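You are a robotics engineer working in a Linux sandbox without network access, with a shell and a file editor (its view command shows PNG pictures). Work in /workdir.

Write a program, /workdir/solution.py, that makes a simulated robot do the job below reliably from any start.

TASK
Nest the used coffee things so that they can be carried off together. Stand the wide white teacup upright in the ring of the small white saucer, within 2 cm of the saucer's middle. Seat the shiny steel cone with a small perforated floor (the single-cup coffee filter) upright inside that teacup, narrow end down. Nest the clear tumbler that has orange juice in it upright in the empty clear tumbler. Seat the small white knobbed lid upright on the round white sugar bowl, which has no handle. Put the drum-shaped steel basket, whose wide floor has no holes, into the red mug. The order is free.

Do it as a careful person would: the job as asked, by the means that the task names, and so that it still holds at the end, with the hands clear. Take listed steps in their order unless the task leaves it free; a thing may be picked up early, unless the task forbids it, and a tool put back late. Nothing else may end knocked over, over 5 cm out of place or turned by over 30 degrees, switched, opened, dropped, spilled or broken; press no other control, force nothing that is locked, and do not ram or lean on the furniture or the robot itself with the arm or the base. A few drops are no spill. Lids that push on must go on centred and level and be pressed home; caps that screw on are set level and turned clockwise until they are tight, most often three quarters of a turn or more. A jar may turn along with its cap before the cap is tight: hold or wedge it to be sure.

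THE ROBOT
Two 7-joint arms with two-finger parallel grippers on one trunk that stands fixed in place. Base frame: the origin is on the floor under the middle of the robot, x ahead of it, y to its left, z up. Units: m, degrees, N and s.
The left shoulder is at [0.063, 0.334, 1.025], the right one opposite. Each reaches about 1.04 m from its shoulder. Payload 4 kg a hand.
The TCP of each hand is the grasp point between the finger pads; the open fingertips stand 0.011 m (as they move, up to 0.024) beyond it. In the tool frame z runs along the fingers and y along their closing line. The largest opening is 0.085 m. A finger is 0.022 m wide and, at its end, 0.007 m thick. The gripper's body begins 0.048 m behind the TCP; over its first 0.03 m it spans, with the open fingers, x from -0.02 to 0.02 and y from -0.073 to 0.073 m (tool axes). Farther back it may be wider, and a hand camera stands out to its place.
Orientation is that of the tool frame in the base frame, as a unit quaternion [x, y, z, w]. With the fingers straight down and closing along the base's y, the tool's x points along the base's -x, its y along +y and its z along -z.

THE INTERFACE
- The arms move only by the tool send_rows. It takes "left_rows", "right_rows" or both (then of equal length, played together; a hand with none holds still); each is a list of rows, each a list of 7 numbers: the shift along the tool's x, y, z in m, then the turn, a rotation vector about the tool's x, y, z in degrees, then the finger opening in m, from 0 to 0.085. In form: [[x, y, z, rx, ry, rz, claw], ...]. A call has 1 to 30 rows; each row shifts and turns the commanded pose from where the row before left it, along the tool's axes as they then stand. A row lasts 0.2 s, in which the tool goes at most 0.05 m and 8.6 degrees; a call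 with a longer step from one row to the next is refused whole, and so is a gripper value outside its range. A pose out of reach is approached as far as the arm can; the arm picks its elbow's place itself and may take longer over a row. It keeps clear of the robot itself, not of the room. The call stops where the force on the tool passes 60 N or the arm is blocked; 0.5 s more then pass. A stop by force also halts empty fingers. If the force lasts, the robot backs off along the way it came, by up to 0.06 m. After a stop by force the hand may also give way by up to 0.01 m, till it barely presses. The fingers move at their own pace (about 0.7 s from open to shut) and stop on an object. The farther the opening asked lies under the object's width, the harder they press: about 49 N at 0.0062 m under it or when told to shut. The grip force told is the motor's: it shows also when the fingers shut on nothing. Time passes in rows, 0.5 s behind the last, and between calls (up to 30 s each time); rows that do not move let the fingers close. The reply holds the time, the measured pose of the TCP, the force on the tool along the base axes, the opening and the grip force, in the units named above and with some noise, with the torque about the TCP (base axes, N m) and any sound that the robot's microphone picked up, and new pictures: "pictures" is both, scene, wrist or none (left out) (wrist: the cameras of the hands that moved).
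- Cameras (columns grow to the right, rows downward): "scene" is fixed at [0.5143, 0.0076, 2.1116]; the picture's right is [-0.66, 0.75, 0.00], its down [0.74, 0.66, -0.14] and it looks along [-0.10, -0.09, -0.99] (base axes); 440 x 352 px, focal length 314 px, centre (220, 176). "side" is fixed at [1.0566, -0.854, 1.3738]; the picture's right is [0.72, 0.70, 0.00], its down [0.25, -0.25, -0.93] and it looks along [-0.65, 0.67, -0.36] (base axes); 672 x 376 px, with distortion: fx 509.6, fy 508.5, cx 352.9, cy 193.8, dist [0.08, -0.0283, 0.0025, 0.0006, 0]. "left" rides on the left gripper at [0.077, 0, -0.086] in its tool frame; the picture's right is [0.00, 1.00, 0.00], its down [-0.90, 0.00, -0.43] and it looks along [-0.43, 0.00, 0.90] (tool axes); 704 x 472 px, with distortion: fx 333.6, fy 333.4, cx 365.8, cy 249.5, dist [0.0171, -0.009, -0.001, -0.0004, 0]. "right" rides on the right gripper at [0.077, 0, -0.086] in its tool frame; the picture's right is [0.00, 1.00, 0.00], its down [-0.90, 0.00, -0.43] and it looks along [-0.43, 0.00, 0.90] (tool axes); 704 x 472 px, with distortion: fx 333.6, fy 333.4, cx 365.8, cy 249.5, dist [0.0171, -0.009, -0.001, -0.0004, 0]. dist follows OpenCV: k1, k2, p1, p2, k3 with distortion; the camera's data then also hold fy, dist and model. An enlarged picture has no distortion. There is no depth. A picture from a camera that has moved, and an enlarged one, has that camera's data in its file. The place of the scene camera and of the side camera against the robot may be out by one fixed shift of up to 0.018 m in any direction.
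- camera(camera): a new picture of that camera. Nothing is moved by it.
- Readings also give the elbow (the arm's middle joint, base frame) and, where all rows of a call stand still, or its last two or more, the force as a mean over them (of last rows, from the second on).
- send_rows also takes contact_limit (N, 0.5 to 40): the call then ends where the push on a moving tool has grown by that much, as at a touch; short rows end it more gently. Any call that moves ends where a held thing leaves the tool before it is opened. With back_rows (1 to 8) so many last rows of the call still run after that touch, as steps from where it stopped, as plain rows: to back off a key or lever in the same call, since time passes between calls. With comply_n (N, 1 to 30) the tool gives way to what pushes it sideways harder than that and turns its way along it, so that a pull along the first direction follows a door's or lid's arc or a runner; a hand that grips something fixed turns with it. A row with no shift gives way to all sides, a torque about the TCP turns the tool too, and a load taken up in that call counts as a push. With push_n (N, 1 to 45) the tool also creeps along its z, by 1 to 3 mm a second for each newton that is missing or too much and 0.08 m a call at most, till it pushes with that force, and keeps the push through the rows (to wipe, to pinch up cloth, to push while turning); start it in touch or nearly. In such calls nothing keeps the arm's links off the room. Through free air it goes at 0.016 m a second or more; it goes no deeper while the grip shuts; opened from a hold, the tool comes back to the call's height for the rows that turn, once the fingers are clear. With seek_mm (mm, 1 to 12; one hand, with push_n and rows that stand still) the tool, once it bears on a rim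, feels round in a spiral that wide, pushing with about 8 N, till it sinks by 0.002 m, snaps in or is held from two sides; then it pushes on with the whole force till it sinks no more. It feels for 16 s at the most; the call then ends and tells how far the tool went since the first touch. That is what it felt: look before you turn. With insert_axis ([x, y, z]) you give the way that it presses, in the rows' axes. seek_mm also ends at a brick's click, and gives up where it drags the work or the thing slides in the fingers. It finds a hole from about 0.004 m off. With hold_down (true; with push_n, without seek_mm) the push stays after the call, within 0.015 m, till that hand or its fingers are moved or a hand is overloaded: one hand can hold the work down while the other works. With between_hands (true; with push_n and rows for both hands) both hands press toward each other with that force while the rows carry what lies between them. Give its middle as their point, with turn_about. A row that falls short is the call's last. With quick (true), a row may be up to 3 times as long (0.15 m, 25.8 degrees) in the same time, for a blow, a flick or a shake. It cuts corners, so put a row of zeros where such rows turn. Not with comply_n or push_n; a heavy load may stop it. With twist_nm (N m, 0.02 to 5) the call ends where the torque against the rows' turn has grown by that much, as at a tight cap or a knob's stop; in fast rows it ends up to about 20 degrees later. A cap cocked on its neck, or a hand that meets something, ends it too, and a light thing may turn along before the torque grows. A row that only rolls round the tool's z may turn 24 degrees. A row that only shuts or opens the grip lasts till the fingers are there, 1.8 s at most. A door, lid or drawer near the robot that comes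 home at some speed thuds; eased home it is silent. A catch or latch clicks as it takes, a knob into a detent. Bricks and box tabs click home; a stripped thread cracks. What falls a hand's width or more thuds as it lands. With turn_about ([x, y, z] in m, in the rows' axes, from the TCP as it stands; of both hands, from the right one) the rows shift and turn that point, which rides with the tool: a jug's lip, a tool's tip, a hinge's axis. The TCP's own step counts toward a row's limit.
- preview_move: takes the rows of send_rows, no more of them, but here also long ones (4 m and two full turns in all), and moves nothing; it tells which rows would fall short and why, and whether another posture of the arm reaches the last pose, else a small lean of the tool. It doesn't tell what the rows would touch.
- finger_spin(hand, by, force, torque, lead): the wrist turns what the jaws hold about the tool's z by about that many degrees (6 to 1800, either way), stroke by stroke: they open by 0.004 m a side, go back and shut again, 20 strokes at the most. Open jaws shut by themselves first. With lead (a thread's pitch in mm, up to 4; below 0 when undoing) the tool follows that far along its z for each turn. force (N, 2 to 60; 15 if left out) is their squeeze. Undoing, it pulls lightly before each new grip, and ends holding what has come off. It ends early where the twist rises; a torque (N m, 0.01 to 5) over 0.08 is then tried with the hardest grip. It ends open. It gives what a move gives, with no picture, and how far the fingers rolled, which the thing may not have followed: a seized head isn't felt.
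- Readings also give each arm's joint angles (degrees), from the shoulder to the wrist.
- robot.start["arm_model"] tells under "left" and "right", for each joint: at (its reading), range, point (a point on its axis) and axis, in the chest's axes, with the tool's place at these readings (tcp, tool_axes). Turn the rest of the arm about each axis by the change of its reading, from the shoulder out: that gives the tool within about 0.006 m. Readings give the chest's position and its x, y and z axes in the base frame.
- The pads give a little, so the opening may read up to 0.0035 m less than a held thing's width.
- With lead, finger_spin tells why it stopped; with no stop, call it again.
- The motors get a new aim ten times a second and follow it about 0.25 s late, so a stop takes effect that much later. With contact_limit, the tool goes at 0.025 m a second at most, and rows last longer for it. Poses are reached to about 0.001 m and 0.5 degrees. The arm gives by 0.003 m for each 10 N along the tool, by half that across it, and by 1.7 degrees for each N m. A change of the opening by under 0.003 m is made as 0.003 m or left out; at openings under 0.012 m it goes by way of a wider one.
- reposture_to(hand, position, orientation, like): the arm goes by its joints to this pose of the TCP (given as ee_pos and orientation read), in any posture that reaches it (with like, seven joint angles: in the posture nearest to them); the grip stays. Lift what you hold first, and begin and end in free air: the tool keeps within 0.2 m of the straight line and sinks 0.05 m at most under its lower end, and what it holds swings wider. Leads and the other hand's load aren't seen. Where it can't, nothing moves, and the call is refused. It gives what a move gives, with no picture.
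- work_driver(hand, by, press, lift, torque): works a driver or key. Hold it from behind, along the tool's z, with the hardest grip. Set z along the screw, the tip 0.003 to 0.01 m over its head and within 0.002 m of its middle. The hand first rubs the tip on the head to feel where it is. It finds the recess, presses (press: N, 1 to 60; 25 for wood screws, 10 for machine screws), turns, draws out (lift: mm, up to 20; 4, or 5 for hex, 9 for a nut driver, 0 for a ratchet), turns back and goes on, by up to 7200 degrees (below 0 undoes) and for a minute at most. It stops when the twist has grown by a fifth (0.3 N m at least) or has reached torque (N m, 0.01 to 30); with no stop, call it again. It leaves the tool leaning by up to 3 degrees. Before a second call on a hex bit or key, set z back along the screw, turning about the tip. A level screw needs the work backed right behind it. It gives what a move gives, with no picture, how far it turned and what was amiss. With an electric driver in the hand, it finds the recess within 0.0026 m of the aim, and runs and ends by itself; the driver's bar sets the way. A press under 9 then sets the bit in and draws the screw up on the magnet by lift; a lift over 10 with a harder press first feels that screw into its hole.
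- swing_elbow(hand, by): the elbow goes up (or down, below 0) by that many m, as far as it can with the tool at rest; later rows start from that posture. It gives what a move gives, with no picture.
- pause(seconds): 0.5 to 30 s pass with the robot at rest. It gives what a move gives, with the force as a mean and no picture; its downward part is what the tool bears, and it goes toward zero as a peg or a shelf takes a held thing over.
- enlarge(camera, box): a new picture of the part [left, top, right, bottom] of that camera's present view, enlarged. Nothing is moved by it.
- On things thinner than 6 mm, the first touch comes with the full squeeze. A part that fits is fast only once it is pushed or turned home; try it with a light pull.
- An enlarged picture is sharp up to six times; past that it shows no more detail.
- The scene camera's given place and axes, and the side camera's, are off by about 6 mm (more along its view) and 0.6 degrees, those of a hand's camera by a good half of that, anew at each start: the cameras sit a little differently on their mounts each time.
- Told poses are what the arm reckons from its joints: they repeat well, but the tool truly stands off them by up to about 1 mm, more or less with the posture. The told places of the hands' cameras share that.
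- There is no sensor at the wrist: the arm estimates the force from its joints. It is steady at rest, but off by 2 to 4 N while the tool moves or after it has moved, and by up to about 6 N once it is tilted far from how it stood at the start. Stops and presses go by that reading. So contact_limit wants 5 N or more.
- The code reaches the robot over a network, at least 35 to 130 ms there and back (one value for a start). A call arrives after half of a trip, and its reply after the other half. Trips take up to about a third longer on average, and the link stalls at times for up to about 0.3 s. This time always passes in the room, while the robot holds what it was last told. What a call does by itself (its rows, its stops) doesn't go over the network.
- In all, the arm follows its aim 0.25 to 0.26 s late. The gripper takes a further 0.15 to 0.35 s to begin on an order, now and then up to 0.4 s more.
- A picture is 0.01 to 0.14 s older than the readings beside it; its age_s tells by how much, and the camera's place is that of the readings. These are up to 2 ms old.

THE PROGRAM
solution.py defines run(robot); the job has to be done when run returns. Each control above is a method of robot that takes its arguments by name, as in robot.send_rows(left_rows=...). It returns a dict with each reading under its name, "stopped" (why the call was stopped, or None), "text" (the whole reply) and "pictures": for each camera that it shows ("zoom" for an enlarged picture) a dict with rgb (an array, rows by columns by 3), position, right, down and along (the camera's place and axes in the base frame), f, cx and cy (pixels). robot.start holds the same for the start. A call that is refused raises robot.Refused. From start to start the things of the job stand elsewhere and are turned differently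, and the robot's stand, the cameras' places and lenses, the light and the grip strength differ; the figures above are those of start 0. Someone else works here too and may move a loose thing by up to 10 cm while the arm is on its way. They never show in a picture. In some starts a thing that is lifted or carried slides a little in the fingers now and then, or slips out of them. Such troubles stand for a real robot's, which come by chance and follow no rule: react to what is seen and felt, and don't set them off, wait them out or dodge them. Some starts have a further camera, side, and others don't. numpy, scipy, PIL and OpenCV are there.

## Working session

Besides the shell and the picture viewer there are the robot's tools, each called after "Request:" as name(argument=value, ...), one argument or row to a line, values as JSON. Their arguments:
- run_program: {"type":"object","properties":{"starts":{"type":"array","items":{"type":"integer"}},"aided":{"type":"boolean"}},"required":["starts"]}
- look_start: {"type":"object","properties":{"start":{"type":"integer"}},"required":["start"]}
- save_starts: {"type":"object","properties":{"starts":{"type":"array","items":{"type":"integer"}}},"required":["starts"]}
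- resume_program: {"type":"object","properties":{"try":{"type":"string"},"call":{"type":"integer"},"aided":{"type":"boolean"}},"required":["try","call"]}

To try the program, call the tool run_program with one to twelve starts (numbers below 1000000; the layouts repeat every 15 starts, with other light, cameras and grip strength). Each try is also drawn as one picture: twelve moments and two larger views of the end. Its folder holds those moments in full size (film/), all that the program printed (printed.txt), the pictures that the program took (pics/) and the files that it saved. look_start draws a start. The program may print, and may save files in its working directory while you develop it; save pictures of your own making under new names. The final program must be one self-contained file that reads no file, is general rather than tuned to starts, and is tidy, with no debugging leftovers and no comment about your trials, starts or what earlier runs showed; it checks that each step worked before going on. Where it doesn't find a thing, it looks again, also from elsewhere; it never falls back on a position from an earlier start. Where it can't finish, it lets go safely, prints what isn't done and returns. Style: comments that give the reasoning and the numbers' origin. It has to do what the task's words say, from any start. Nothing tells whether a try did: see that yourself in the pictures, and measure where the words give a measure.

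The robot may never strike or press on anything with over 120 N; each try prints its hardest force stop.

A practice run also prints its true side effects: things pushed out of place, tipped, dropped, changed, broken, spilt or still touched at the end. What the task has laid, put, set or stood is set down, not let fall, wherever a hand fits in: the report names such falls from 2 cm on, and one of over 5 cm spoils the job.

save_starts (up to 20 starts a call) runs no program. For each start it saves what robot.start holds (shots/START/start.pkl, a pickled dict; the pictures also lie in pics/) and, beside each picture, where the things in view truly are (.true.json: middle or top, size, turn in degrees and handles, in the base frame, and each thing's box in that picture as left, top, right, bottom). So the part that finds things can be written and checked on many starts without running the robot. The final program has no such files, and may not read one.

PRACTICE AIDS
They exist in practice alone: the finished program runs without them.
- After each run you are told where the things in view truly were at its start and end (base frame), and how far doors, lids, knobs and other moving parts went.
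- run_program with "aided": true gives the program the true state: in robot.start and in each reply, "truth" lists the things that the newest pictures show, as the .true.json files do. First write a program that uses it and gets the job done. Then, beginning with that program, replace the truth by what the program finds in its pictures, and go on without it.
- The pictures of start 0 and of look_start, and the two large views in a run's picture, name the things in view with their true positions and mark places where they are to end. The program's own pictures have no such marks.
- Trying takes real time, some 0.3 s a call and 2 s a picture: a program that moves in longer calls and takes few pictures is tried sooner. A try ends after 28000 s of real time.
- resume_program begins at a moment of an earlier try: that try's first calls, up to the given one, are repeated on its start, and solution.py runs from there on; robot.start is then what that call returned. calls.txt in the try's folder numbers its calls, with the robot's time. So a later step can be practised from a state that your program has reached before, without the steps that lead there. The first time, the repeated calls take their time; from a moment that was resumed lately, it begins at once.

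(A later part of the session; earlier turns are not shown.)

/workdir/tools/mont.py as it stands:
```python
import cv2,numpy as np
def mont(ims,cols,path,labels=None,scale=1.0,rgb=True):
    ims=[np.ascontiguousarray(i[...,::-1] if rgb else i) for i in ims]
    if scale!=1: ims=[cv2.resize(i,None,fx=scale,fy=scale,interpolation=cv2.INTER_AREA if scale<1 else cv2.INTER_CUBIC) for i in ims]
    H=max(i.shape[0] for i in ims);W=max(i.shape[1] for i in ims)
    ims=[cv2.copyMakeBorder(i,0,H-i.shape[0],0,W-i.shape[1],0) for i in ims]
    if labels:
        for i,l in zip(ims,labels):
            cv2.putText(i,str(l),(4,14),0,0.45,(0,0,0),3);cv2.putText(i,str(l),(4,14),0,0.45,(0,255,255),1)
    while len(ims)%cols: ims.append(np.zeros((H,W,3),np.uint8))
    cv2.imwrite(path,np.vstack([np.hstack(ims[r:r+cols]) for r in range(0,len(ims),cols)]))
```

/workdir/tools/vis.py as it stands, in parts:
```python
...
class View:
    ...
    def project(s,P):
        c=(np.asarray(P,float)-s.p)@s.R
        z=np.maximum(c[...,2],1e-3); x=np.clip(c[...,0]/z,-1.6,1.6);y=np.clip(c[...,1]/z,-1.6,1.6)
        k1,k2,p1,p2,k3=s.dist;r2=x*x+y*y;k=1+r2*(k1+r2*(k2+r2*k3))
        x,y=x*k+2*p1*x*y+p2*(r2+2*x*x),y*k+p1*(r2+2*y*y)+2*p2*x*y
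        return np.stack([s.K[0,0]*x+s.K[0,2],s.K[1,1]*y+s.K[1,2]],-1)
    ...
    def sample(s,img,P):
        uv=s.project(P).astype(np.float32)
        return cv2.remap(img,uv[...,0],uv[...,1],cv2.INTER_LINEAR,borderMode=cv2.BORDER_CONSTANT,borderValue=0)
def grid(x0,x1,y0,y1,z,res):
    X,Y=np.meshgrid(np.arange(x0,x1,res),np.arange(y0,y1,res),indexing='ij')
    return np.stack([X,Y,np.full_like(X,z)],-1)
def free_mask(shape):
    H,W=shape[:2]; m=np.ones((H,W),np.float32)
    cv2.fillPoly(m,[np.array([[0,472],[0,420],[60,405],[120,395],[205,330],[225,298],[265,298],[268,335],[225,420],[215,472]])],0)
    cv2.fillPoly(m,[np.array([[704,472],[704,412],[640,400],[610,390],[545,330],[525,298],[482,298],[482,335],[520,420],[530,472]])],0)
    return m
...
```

```bash
cd /workdir; cat > /tmp/d1.py <<'E'
import sys; sys.path.insert(0,'tools')
import pickle, numpy as np, cv2, time, glob
from vis import *
from scipy import ndimage
np.set_printoptions(linewidth=200,suppress=True)
cal=pickle.load(open('view/cal9.pkl','rb'))
RIM={'teacup':(0.041,0.044,0.0624),'saucer':(0.0745,0.0755,0.020),'cone':(0.0295,0.0345,0.026),'drum':(0.0297,0.0345,0.0234),
 'lid':(0.039,0.040,0.0088),'bowl':(0.035,0.039,0.065),'tumbler':(0.0375,0.040,0.0918),'mug':(0.036,0.040,0.095)}
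NAME={'teacup':'teacup','saucer':'saucer','single filter basket':'cone','blind filter basket':'drum','sugar bowl lid':'lid','sugar bowl':'bowl','tumbler':'tumbler','mug':'mug'}
def truth(T):
    out=[]
    for t in T:
        if 'centre' not in t or t['name'] not in NAME: continue
        c=np.array(t['centre'][:2]);k=NAME[t['name']]
        if k in('teacup','mug'):
            u=c-np.array(t['handles'][0][:2]);c=c+u/np.linalg.norm(u)*(0.012 if k=='teacup' else 0.018)
        out.append((k,c))
    return out
def load(s):
    d=pickle.load(open(f'runs/009_start{s}/ex3.pkl','rb'))
    for h in ('left','right'): d['start'][h]['hand']=h
    f,z=cal[s]
    V=[View(p,f[int(p['hand']=='right')]) for p in d['left']+d['right']+[d['start']['left'],d['start']['right']]]
    for v in V: v.log=np.log(v.rgb.astype(np.float32)+16); v.free=free_mask(v.rgb.shape)
    return V,z,truth(d['truth'])
RES=0.00125
def ring_map(V,z,rim,box):
    r0,r1,h=rim; G=grid(*box,z+h,RES)
    n=int(r1/RES)+3; X,Y=np.mgrid[-n:n+1,-n:n+1]*RES; r=np.hypot(X,Y); th=np.arctan2(Y,X)
    K=(np.exp(-0.5*((r-r0)/0.0007)**2)+np.exp(-0.5*((r-r1)/0.0007)**2)); K/=K.sum()
    A=np.zeros(G.shape[:2]+(3,),np.float32)
    for v in V:
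        uv=v.project(G).astype(np.float32)
        t=cv2.remap(v.log,uv,None,cv2.INTER_LINEAR); ok=cv2.erode(cv2.remap(v.free,uv,None,cv2.INTER_NEAREST),np.ones((3,3)))
        ok*=(v.p[2]-G[...,2])/np.linalg.norm(v.p-G,axis=-1)>0.65
        gx=cv2.Scharr(t,-1,0,1)/32;gy=cv2.Scharr(t,-1,1,0)/32
        a,b,c=[(m).mean(2) for m in (gx*gx,gy*gy,gx*gy)]
        w=ok/(a+b+0.02**2)
        A+=np.dstack([(a-b)*w,2*c*w,ok])
    f=lambda i,k: cv2.filter2D(A[...,i],-1,k.astype(np.float32),borderType=cv2.BORDER_CONSTANT)
    vis=f(2,K)
    return G,(f(0,K*np.cos(2*th))+f(1,K*np.sin(2*th)))/(vis+0.5),vis
if __name__=='__main__':
  for s in sorted(cal):
    V,z,T=load(s); t=time.time()
    print('start',s)
    for k,rim in RIM.items():
        G,S,vis=ring_map(V,z,rim,(0.25,0.9,-0.85,0.85))
        pk=np.argwhere((S==ndimage.maximum_filter(S,21))&(S>0.15)); pk=sorted(pk,key=lambda p:-S[tuple(p)])[:5]
        o=[]
        for p in pk:
            c=G[tuple(p)][:2]; kk,cc=min(T,key=lambda t:np.linalg.norm(t[1]-c)); e=np.linalg.norm(cc-c)
            o.append(f"{S[tuple(p)]:.2f}/{vis[tuple(p)]:.1f} {(kk if e<0.05 else '?')}{'*' if kk==k and e<0.004 else ''} {e*1000:.0f}")
        print('  ',k.ljust(8),' | '.join(o))
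    print(time.time()-t)
    if s>=19: break
E
python /tmp/d1.py
```

```text
start 16
   teacup   0.75/5.1 teacup* 1 | 0.43/3.6 bowl 7 | 0.37/0.8 ? 280 | 0.33/3.0 tumbler 16 | 0.32/1.0 ? 271
   saucer   0.86/4.6 saucer* 1 | 0.40/1.1 ? 274 | 0.20/0.9 ? 299 | 0.20/1.1 ? 476 | 0.20/1.1 ? 455
   cone     0.51/6.3 tumbler 3 | 0.48/4.9 drum 1 | 0.48/7.1 cone* 3 | 0.30/4.5 bowl 16 | 0.29/5.9 teacup 8
   drum     0.53/6.4 tumbler 1 | 0.50/7.1 cone 1 | 0.50/4.9 drum* 2 | 0.30/4.5 bowl 16 | 0.29/1.1 ? 244
   lid      0.89/8.1 lid* 2 | 0.49/4.3 mug 2 | 0.38/6.6 tumbler 6 | 0.36/1.2 ? 251 | 0.35/5.5 bowl 20
   bowl     0.79/3.7 bowl* 1 | 0.48/5.1 teacup 6 | 0.34/0.9 ? 273 | 0.27/3.2 mug 10 | 0.27/0.4 ? 233
   tumbler  0.74/3.0 tumbler* 1 | 0.72/3.1 mug 3 | 0.69/4.2 tumbler* 1 | 0.41/3.6 bowl 16 | 0.39/0.8 ? 252
   mug      0.71/3.1 mug* 2 | 0.64/3.0 tumbler 1 | 0.60/4.2 tumbler 0 | 0.37/0.8 ? 248 | 0.35/3.5 bowl 16
9.881990909576416
start 17
   teacup   0.71/3.9 teacup* 1 | 0.41/6.5 bowl 6 | 0.37/3.7 mug 12 | 0.27/0.6 ? 362 | 0.25/3.3 tumbler 10
   saucer   0.85/5.9 saucer* 1 | 0.30/0.4 ? 496 | 0.23/2.5 ? 315 | 0.22/2.2 ? 315 | 0.21/7.1 bowl 32
   cone     0.58/6.7 cone* 1 | 0.54/5.5 drum 4 | 0.42/6.9 tumbler 3 | 0.38/4.0 mug 4 | 0.33/4.6 teacup 10
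   drum     0.59/6.7 cone 2 | 0.57/5.5 drum* 3 | 0.48/6.9 tumbler 1 | 0.37/4.1 mug 4 | 0.31/4.7 teacup 10
   lid      0.86/7.1 lid* 1 | 0.52/4.2 mug 1 | 0.34/7.1 tumbler 6 | 0.32/6.0 drum 2 | 0.32/5.0 teacup 12
   bowl     0.81/6.4 bowl* 1 | 0.40/3.3 mug 7 | 0.40/3.9 teacup 5 | 0.31/0.7 ? 348 | 0.26/0.5 ? 362
   tumbler  0.73/5.2 tumbler* 1 | 0.73/2.8 mug 1 | 0.64/2.4 tumbler* 1 | 0.31/0.5 ? 334 | 0.28/1.0 ? 305
   mug      0.71/2.8 mug* 1 | 0.55/5.1 tumbler 2 | 0.51/2.4 tumbler 1 | 0.27/0.5 ? 328 | 0.26/0.6 ? 323
9.911741733551025
start 18
   teacup   0.80/4.2 teacup* 1 | 0.41/6.0 bowl 6 | 0.31/3.1 mug 3 | 0.28/4.2 tumbler 6 | 0.26/1.4 ? 328
   saucer   0.86/6.3 saucer* 1 | 0.27/1.6 ? 279 | 0.24/6.2 bowl 39 | 0.21/1.5 ? 337 | 0.21/5.9 bowl 34
   cone     0.57/6.2 drum 1 | 0.54/6.2 cone* 1 | 0.46/5.7 tumbler 5 | 0.30/4.5 teacup 7 | 0.29/3.9 mug 7
   drum     0.61/6.2 drum* 1 | 0.55/6.2 cone 2 | 0.49/5.8 tumbler 3 | 0.30/4.6 teacup 7 | 0.29/3.9 mug 7
   lid      0.87/8.0 lid* 0 | 0.40/6.1 tumbler 7 | 0.38/3.9 mug 2 | 0.35/6.6 drum 3 | 0.31/2.5 ? 261
   bowl     0.80/5.9 bowl* 1 | 0.43/4.2 teacup 5 | 0.37/3.2 mug 6 | 0.30/1.3 ? 328 | 0.27/1.4 ? 255
   tumbler  0.76/3.7 tumbler* 1 | 0.73/3.6 tumbler* 1 | 0.66/2.6 mug 1 | 0.30/0.4 ? 309 | 0.29/1.4 ? 240
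   mug      0.67/2.5 mug* 1 | 0.62/3.7 tumbler 1 | 0.57/3.5 tumbler 1 | 0.30/0.4 ? 303 | 0.29/1.4 ? 238
9.924726247787476
start 19
   teacup   0.73/2.8 teacup* 3 | 0.44/5.7 bowl 7 | 0.30/3.3 tumbler 11 | 0.30/3.5 mug 7 | 0.27/3.4 mug 20
   saucer   0.80/4.1 saucer* 2 | 0.30/1.6 ? 244 | 0.22/1.4 ? 348 | 0.21/1.3 ? 385 | 0.21/1.4 ? 371
   cone     0.57/6.4 cone* 1 | 0.54/6.2 drum 2 | 0.44/6.8 tumbler 1 | 0.31/3.5 teacup 8 | 0.29/3.9 mug 3
   drum     0.56/6.2 drum* 1 | 0.55/6.5 cone 1 | 0.50/6.8 tumbler 1 | 0.33/3.5 teacup 10 | 0.29/4.0 mug 4
   lid      0.85/8.1 lid* 1 | 0.42/4.4 mug 0 | 0.37/6.7 tumbler 7 | 0.34/3.5 teacup 4 | 0.33/6.8 drum 2
   bowl     0.81/5.9 bowl* 1 | 0.48/2.8 teacup 8 | 0.33/1.4 ? 335 | 0.33/3.5 mug 4 | 0.26/3.3 tumbler 6
   tumbler  0.75/3.3 mug 0 | 0.72/5.8 tumbler* 1 | 0.71/3.2 tumbler* 1 | 0.37/2.6 teacup 10 | 0.30/4.6 bowl 10
   mug      0.72/3.3 mug* 2 | 0.57/3.1 tumbler 1 | 0.55/5.7 tumbler 1 | 0.34/2.6 teacup 11 | 0.28/4.5 bowl 13
9.726695775985718
```

```bash
cd /workdir; cat > /tmp/d2.py <<'E'
import sys; sys.path.insert(0,'tools'); sys.path.insert(0,'/tmp')
from d1 import *
from mont import mont
ims=[];lab=[]
for kind in ('cone','drum'):
  for s in sorted(cal):
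    V,z,T=load(s)
    c=[t[1] for t in T if t[0]==kind][0]; h=RIM[kind][2]
    G=grid(c[0]-0.045,c[0]+0.045,c[1]-0.045,c[1]+0.045,z+h,0.0006)
    L=[]
    for v in V:
        fr=v.sample(v.free,G).mean(); d=v.p-np.r_[c,z+h]; ang=np.degrees(np.arccos(d[2]/np.linalg.norm(d)))
        if fr>0.9: L.append((ang,v))
    L.sort(key=lambda t:t[0])
    for a,v in (L+L)[:3]: ims.append(v.sample(v.rgb,G)); lab.append(f'{s} {a:.0f}')
mont(ims,9,'view/a.png',lab)
E
python /tmp/d2.py
```

```text
(no output)
```

View /workdir/view/a.png

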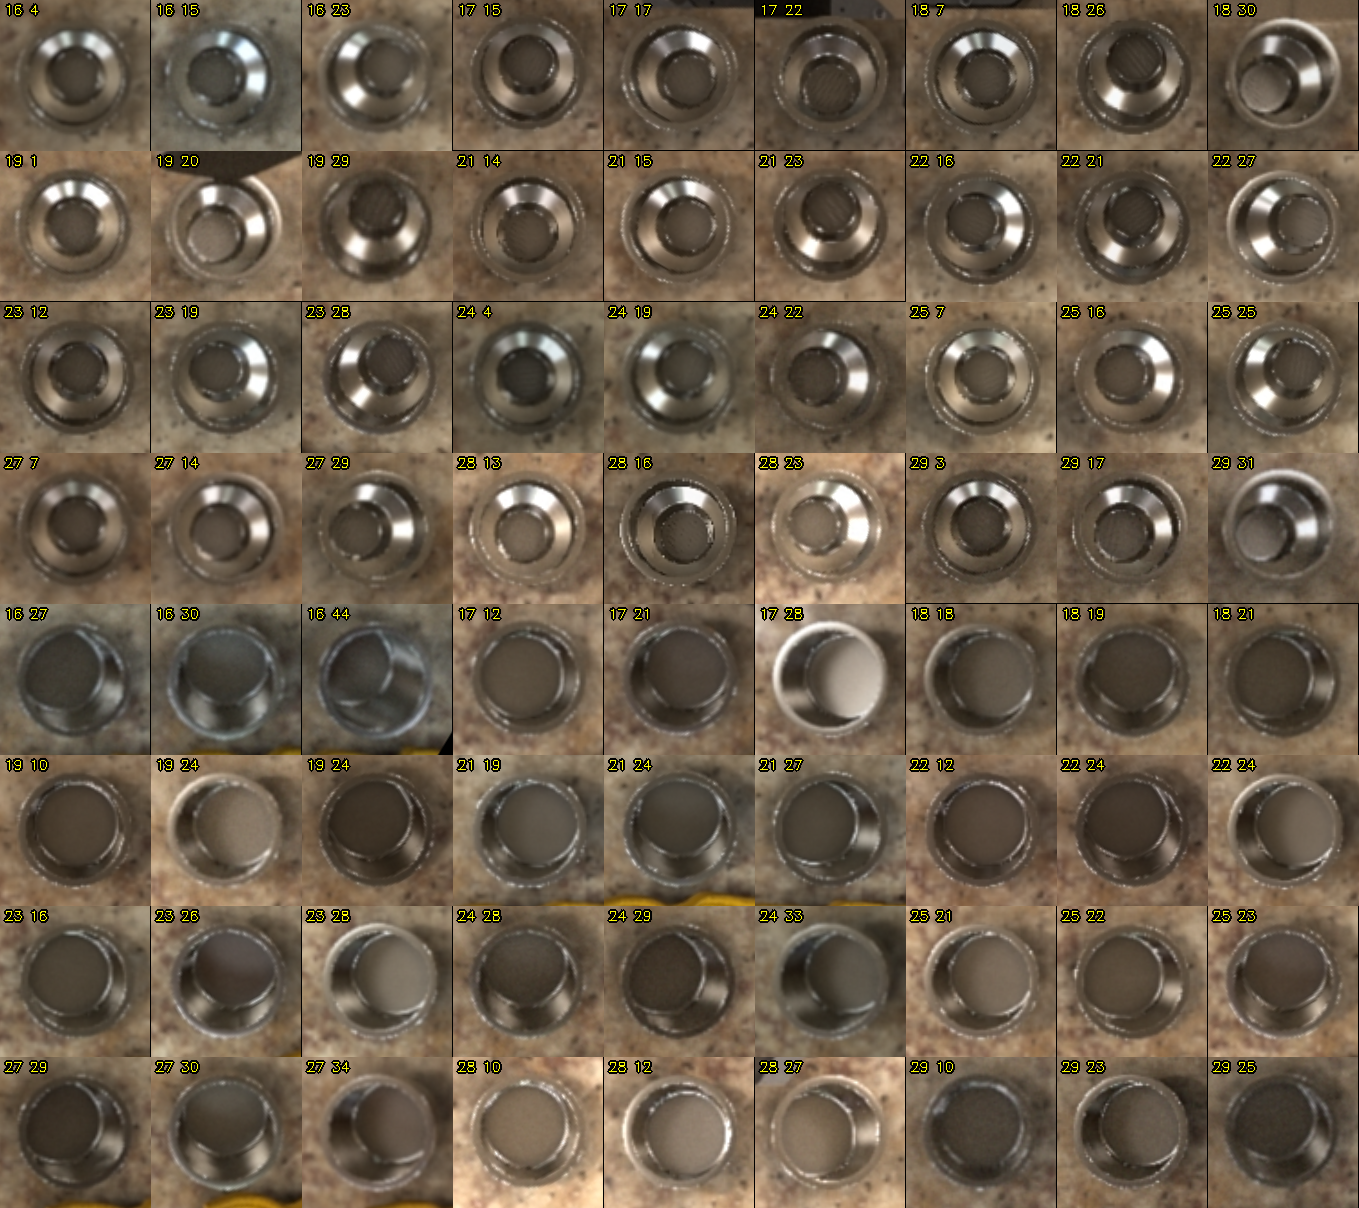

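```bash
cd /workdir; cat > /tmp/d3.py <<'E'
import sys; sys.path.insert(0,'tools'); sys.path.insert(0,'/tmp')
from d1 import *
from mont import mont
rs=np.arange(0.004,0.082,0.0005); hs=np.arange(-0.006,0.104,0.001); th=np.linspace(0,2*np.pi,90,endpoint=False)
U=np.stack([np.cos(th),np.sin(th),0*th],-1);Tn=np.stack([-np.sin(th),np.cos(th),0*th],-1)
acc={}
for s in sorted(cal):
    V,z,T=load(s)
    for v in V:
        gx=cv2.Scharr(v.log,-1,1,0)/32;gy=cv2.Scharr(v.log,-1,0,1)/32
        a,b,c=[(m).mean(2) for m in (gx*gx,gy*gy,gx*gy)]
        v.T=np.dstack([a-b,2*c,0*a+1])*(v.free/(a+b+0.02**2))[...,None]; v.T[...,2]=v.free
    for k,c in T:
        if k=='tumbler':
            v=V[6]; col=max((v.sample(v.rgb,np.array([[[*c,z+0.022]]]))[0,0].astype(int) for v in V[5:8]),key=lambda q:q[0]-q[2])
            if col[0]-col[2]>130: k='juice'
        P=np.r_[c,z]+rs[None,:,None,None]*U+hs[:,None,None,None]*np.array([0,0,1.])
        for v in V:
            d=v.p-np.r_[c,z+0.03]; ang=np.degrees(np.arccos(d[2]/np.linalg.norm(d)))
            if ang>36 or v.sample(v.free,np.r_[c,z+0.03][None,None])[0,0]<0.5: continue
            uv=v.project(P); t=v.project(P+Tn*1e-4)-uv; ph=np.arctan2(t[...,1],t[...,0])+np.pi/2
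            S=cv2.remap(v.T,uv.reshape(len(hs),-1,2).astype(np.float32),None,cv2.INTER_LINEAR).reshape(*uv.shape[:3],3)
            A=acc.setdefault(k,[0,0]); A[0]=A[0]+(S[...,0]*np.cos(2*ph)+S[...,1]*np.sin(2*ph)).sum(2); A[1]=A[1]+S[...,2].sum(2)
ims=[];lab=[]
for k,(a,n) in acc.items():
    S=a/n
    im=cv2.applyColorMap(np.clip(S*280,0,255).astype(np.uint8)[::-1],cv2.COLORMAP_TURBO); ims.append(cv2.resize(im,None,fx=2.5,fy=5,interpolation=cv2.INTER_NEAREST)); lab.append(k)
    pk=np.argwhere((S==ndimage.maximum_filter(S,(7,3)))&(S>0.3)); pk=sorted(pk,key=lambda p:-S[tuple(p)])[:8]
    print(k,[(round(rs[j]*1000,1),round(hs[i]*1000),round(S[i,j],2)) for i,j in pk].__str__().replace('np.float64',''))
mont(ims,5,'view/a.png',lab,rgb=False)
E
python /tmp/d3.py
```

```text
teacup [((43.5), 62, (0.84)), ((37.0), 45, (0.57)), ((40.0), 32, (0.56)), ((24.0), 12, (0.37)), ((27.5), 1, (0.31))]
saucer [((74.5), 20, (0.9)), ((32.5), 1, (0.45)), ((30.0), 7, (0.44))]
cone [((19.5), 6, (0.65)), ((32.5), 29, (0.61)), ((28.0), 16, (0.61)), ((12.5), -3, (0.43)), ((16.0), -6, (0.39))]
lid [((39.0), 9, (0.96)), ((8.0), 33, (0.55))]
bowl [((35.5), 65, (0.89)), ((38.5), 65, (0.83)), ((34.5), 57, (0.83)), ((45.0), 31, (0.81))]
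juice [((37.0), 91, (0.84)), ((39.5), 89, (0.82)), ((35.5), 15, (0.69))]
tumbler [((40.0), 90, (0.86)), ((37.5), 90, (0.84)), ((35.0), 8, (0.43))]
drum [((33.0), 22, (0.67)), ((24.5), 2, (0.6)), ((27.5), 1, (0.45))]
mug [((38.5), 94, (0.93)), ((36.5), 1, (0.57)), ((38.0), 7, (0.53)), ((32.0), 50, (0.44)), ((32.0), 67, (0.44)), ((38.5), 33, (0.4)), ((32.5), 27, (0.38))]
```

View /workdir/view/a.png

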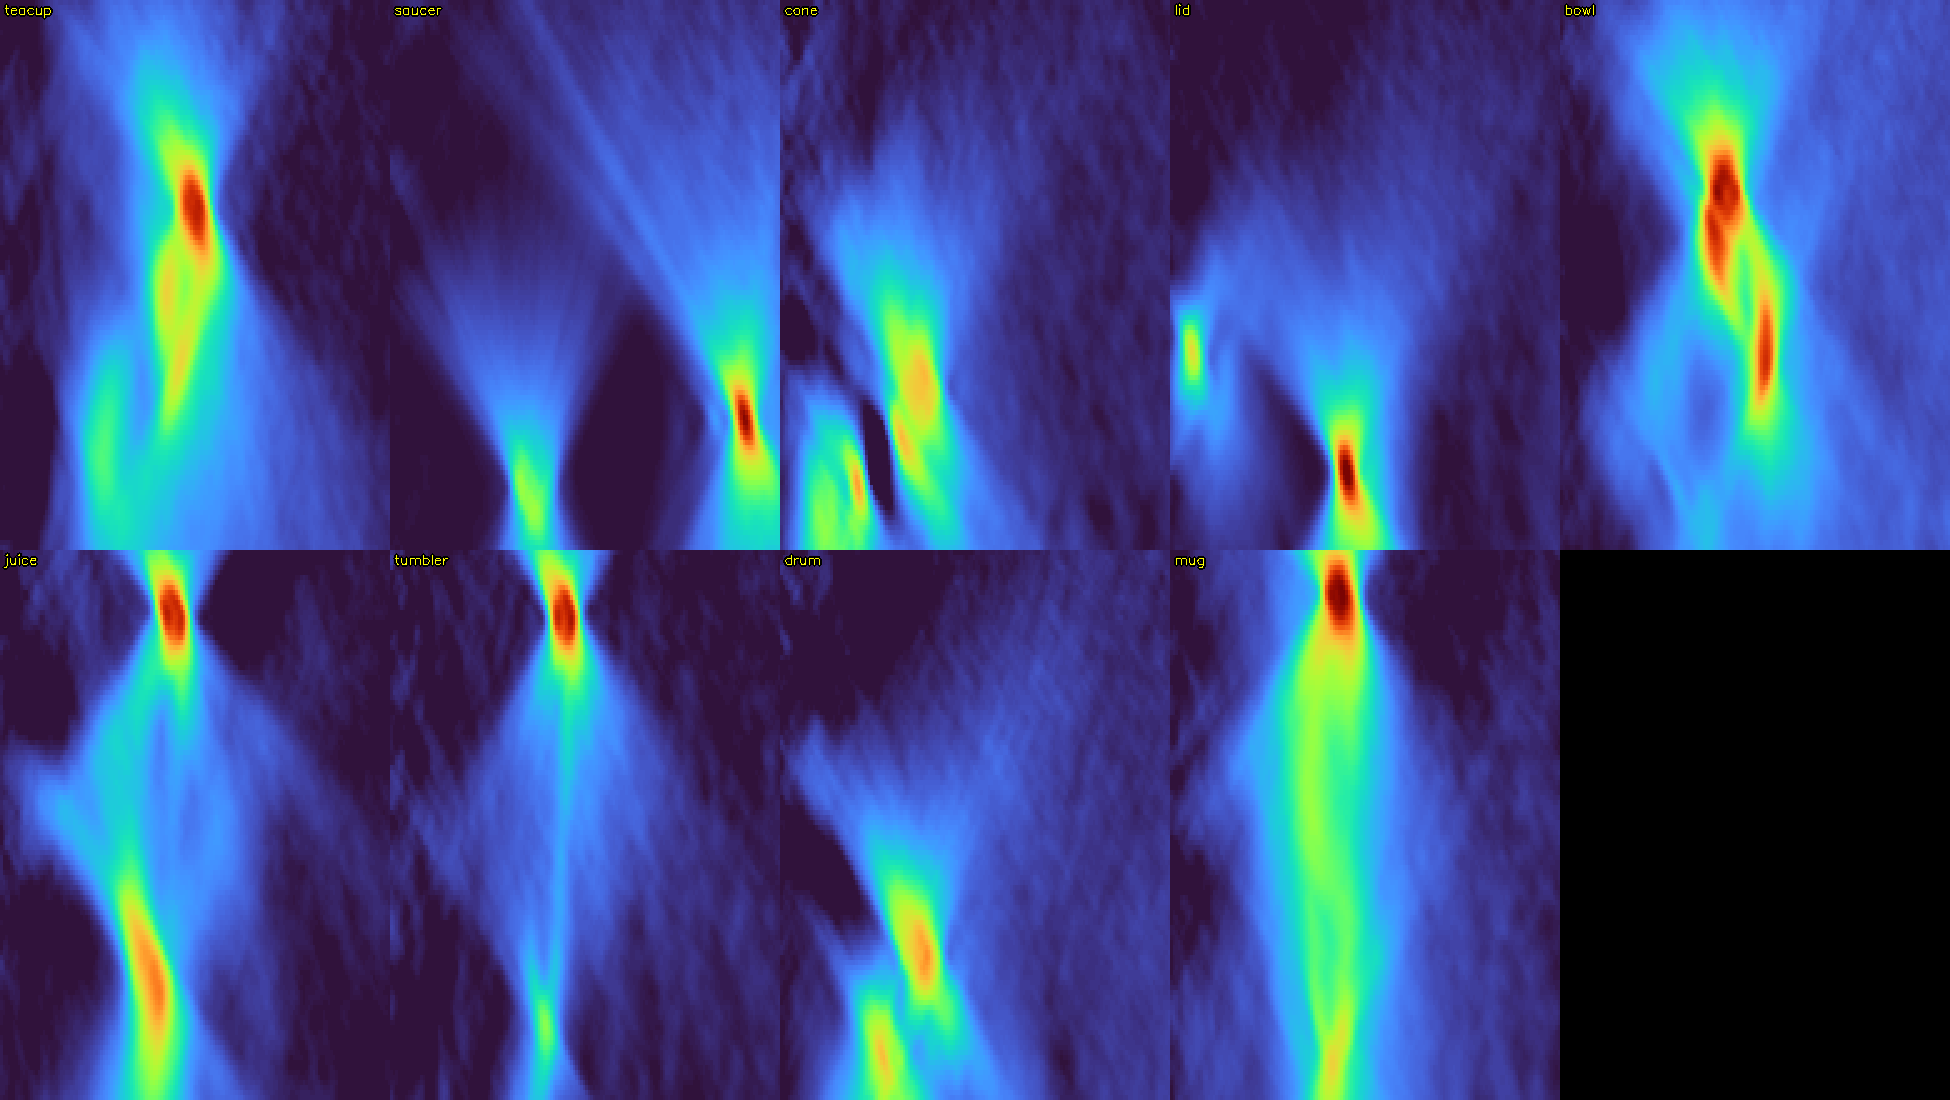

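```bash
cd /workdir; cat > /tmp/v2.py <<'E'
import sys; sys.path.insert(0,'tools')
import pickle, numpy as np
from mont import mont
d=pickle.load(open('runs/006_start0/ex5.pkl','rb'))
K=[k for k in d if k[0]=='w']
mont([d[k]['rgb'] for k in K],4,'view/a.png',labels=K,scale=0.66)
E
python /tmp/v2.py
```

```text
(no output)
```

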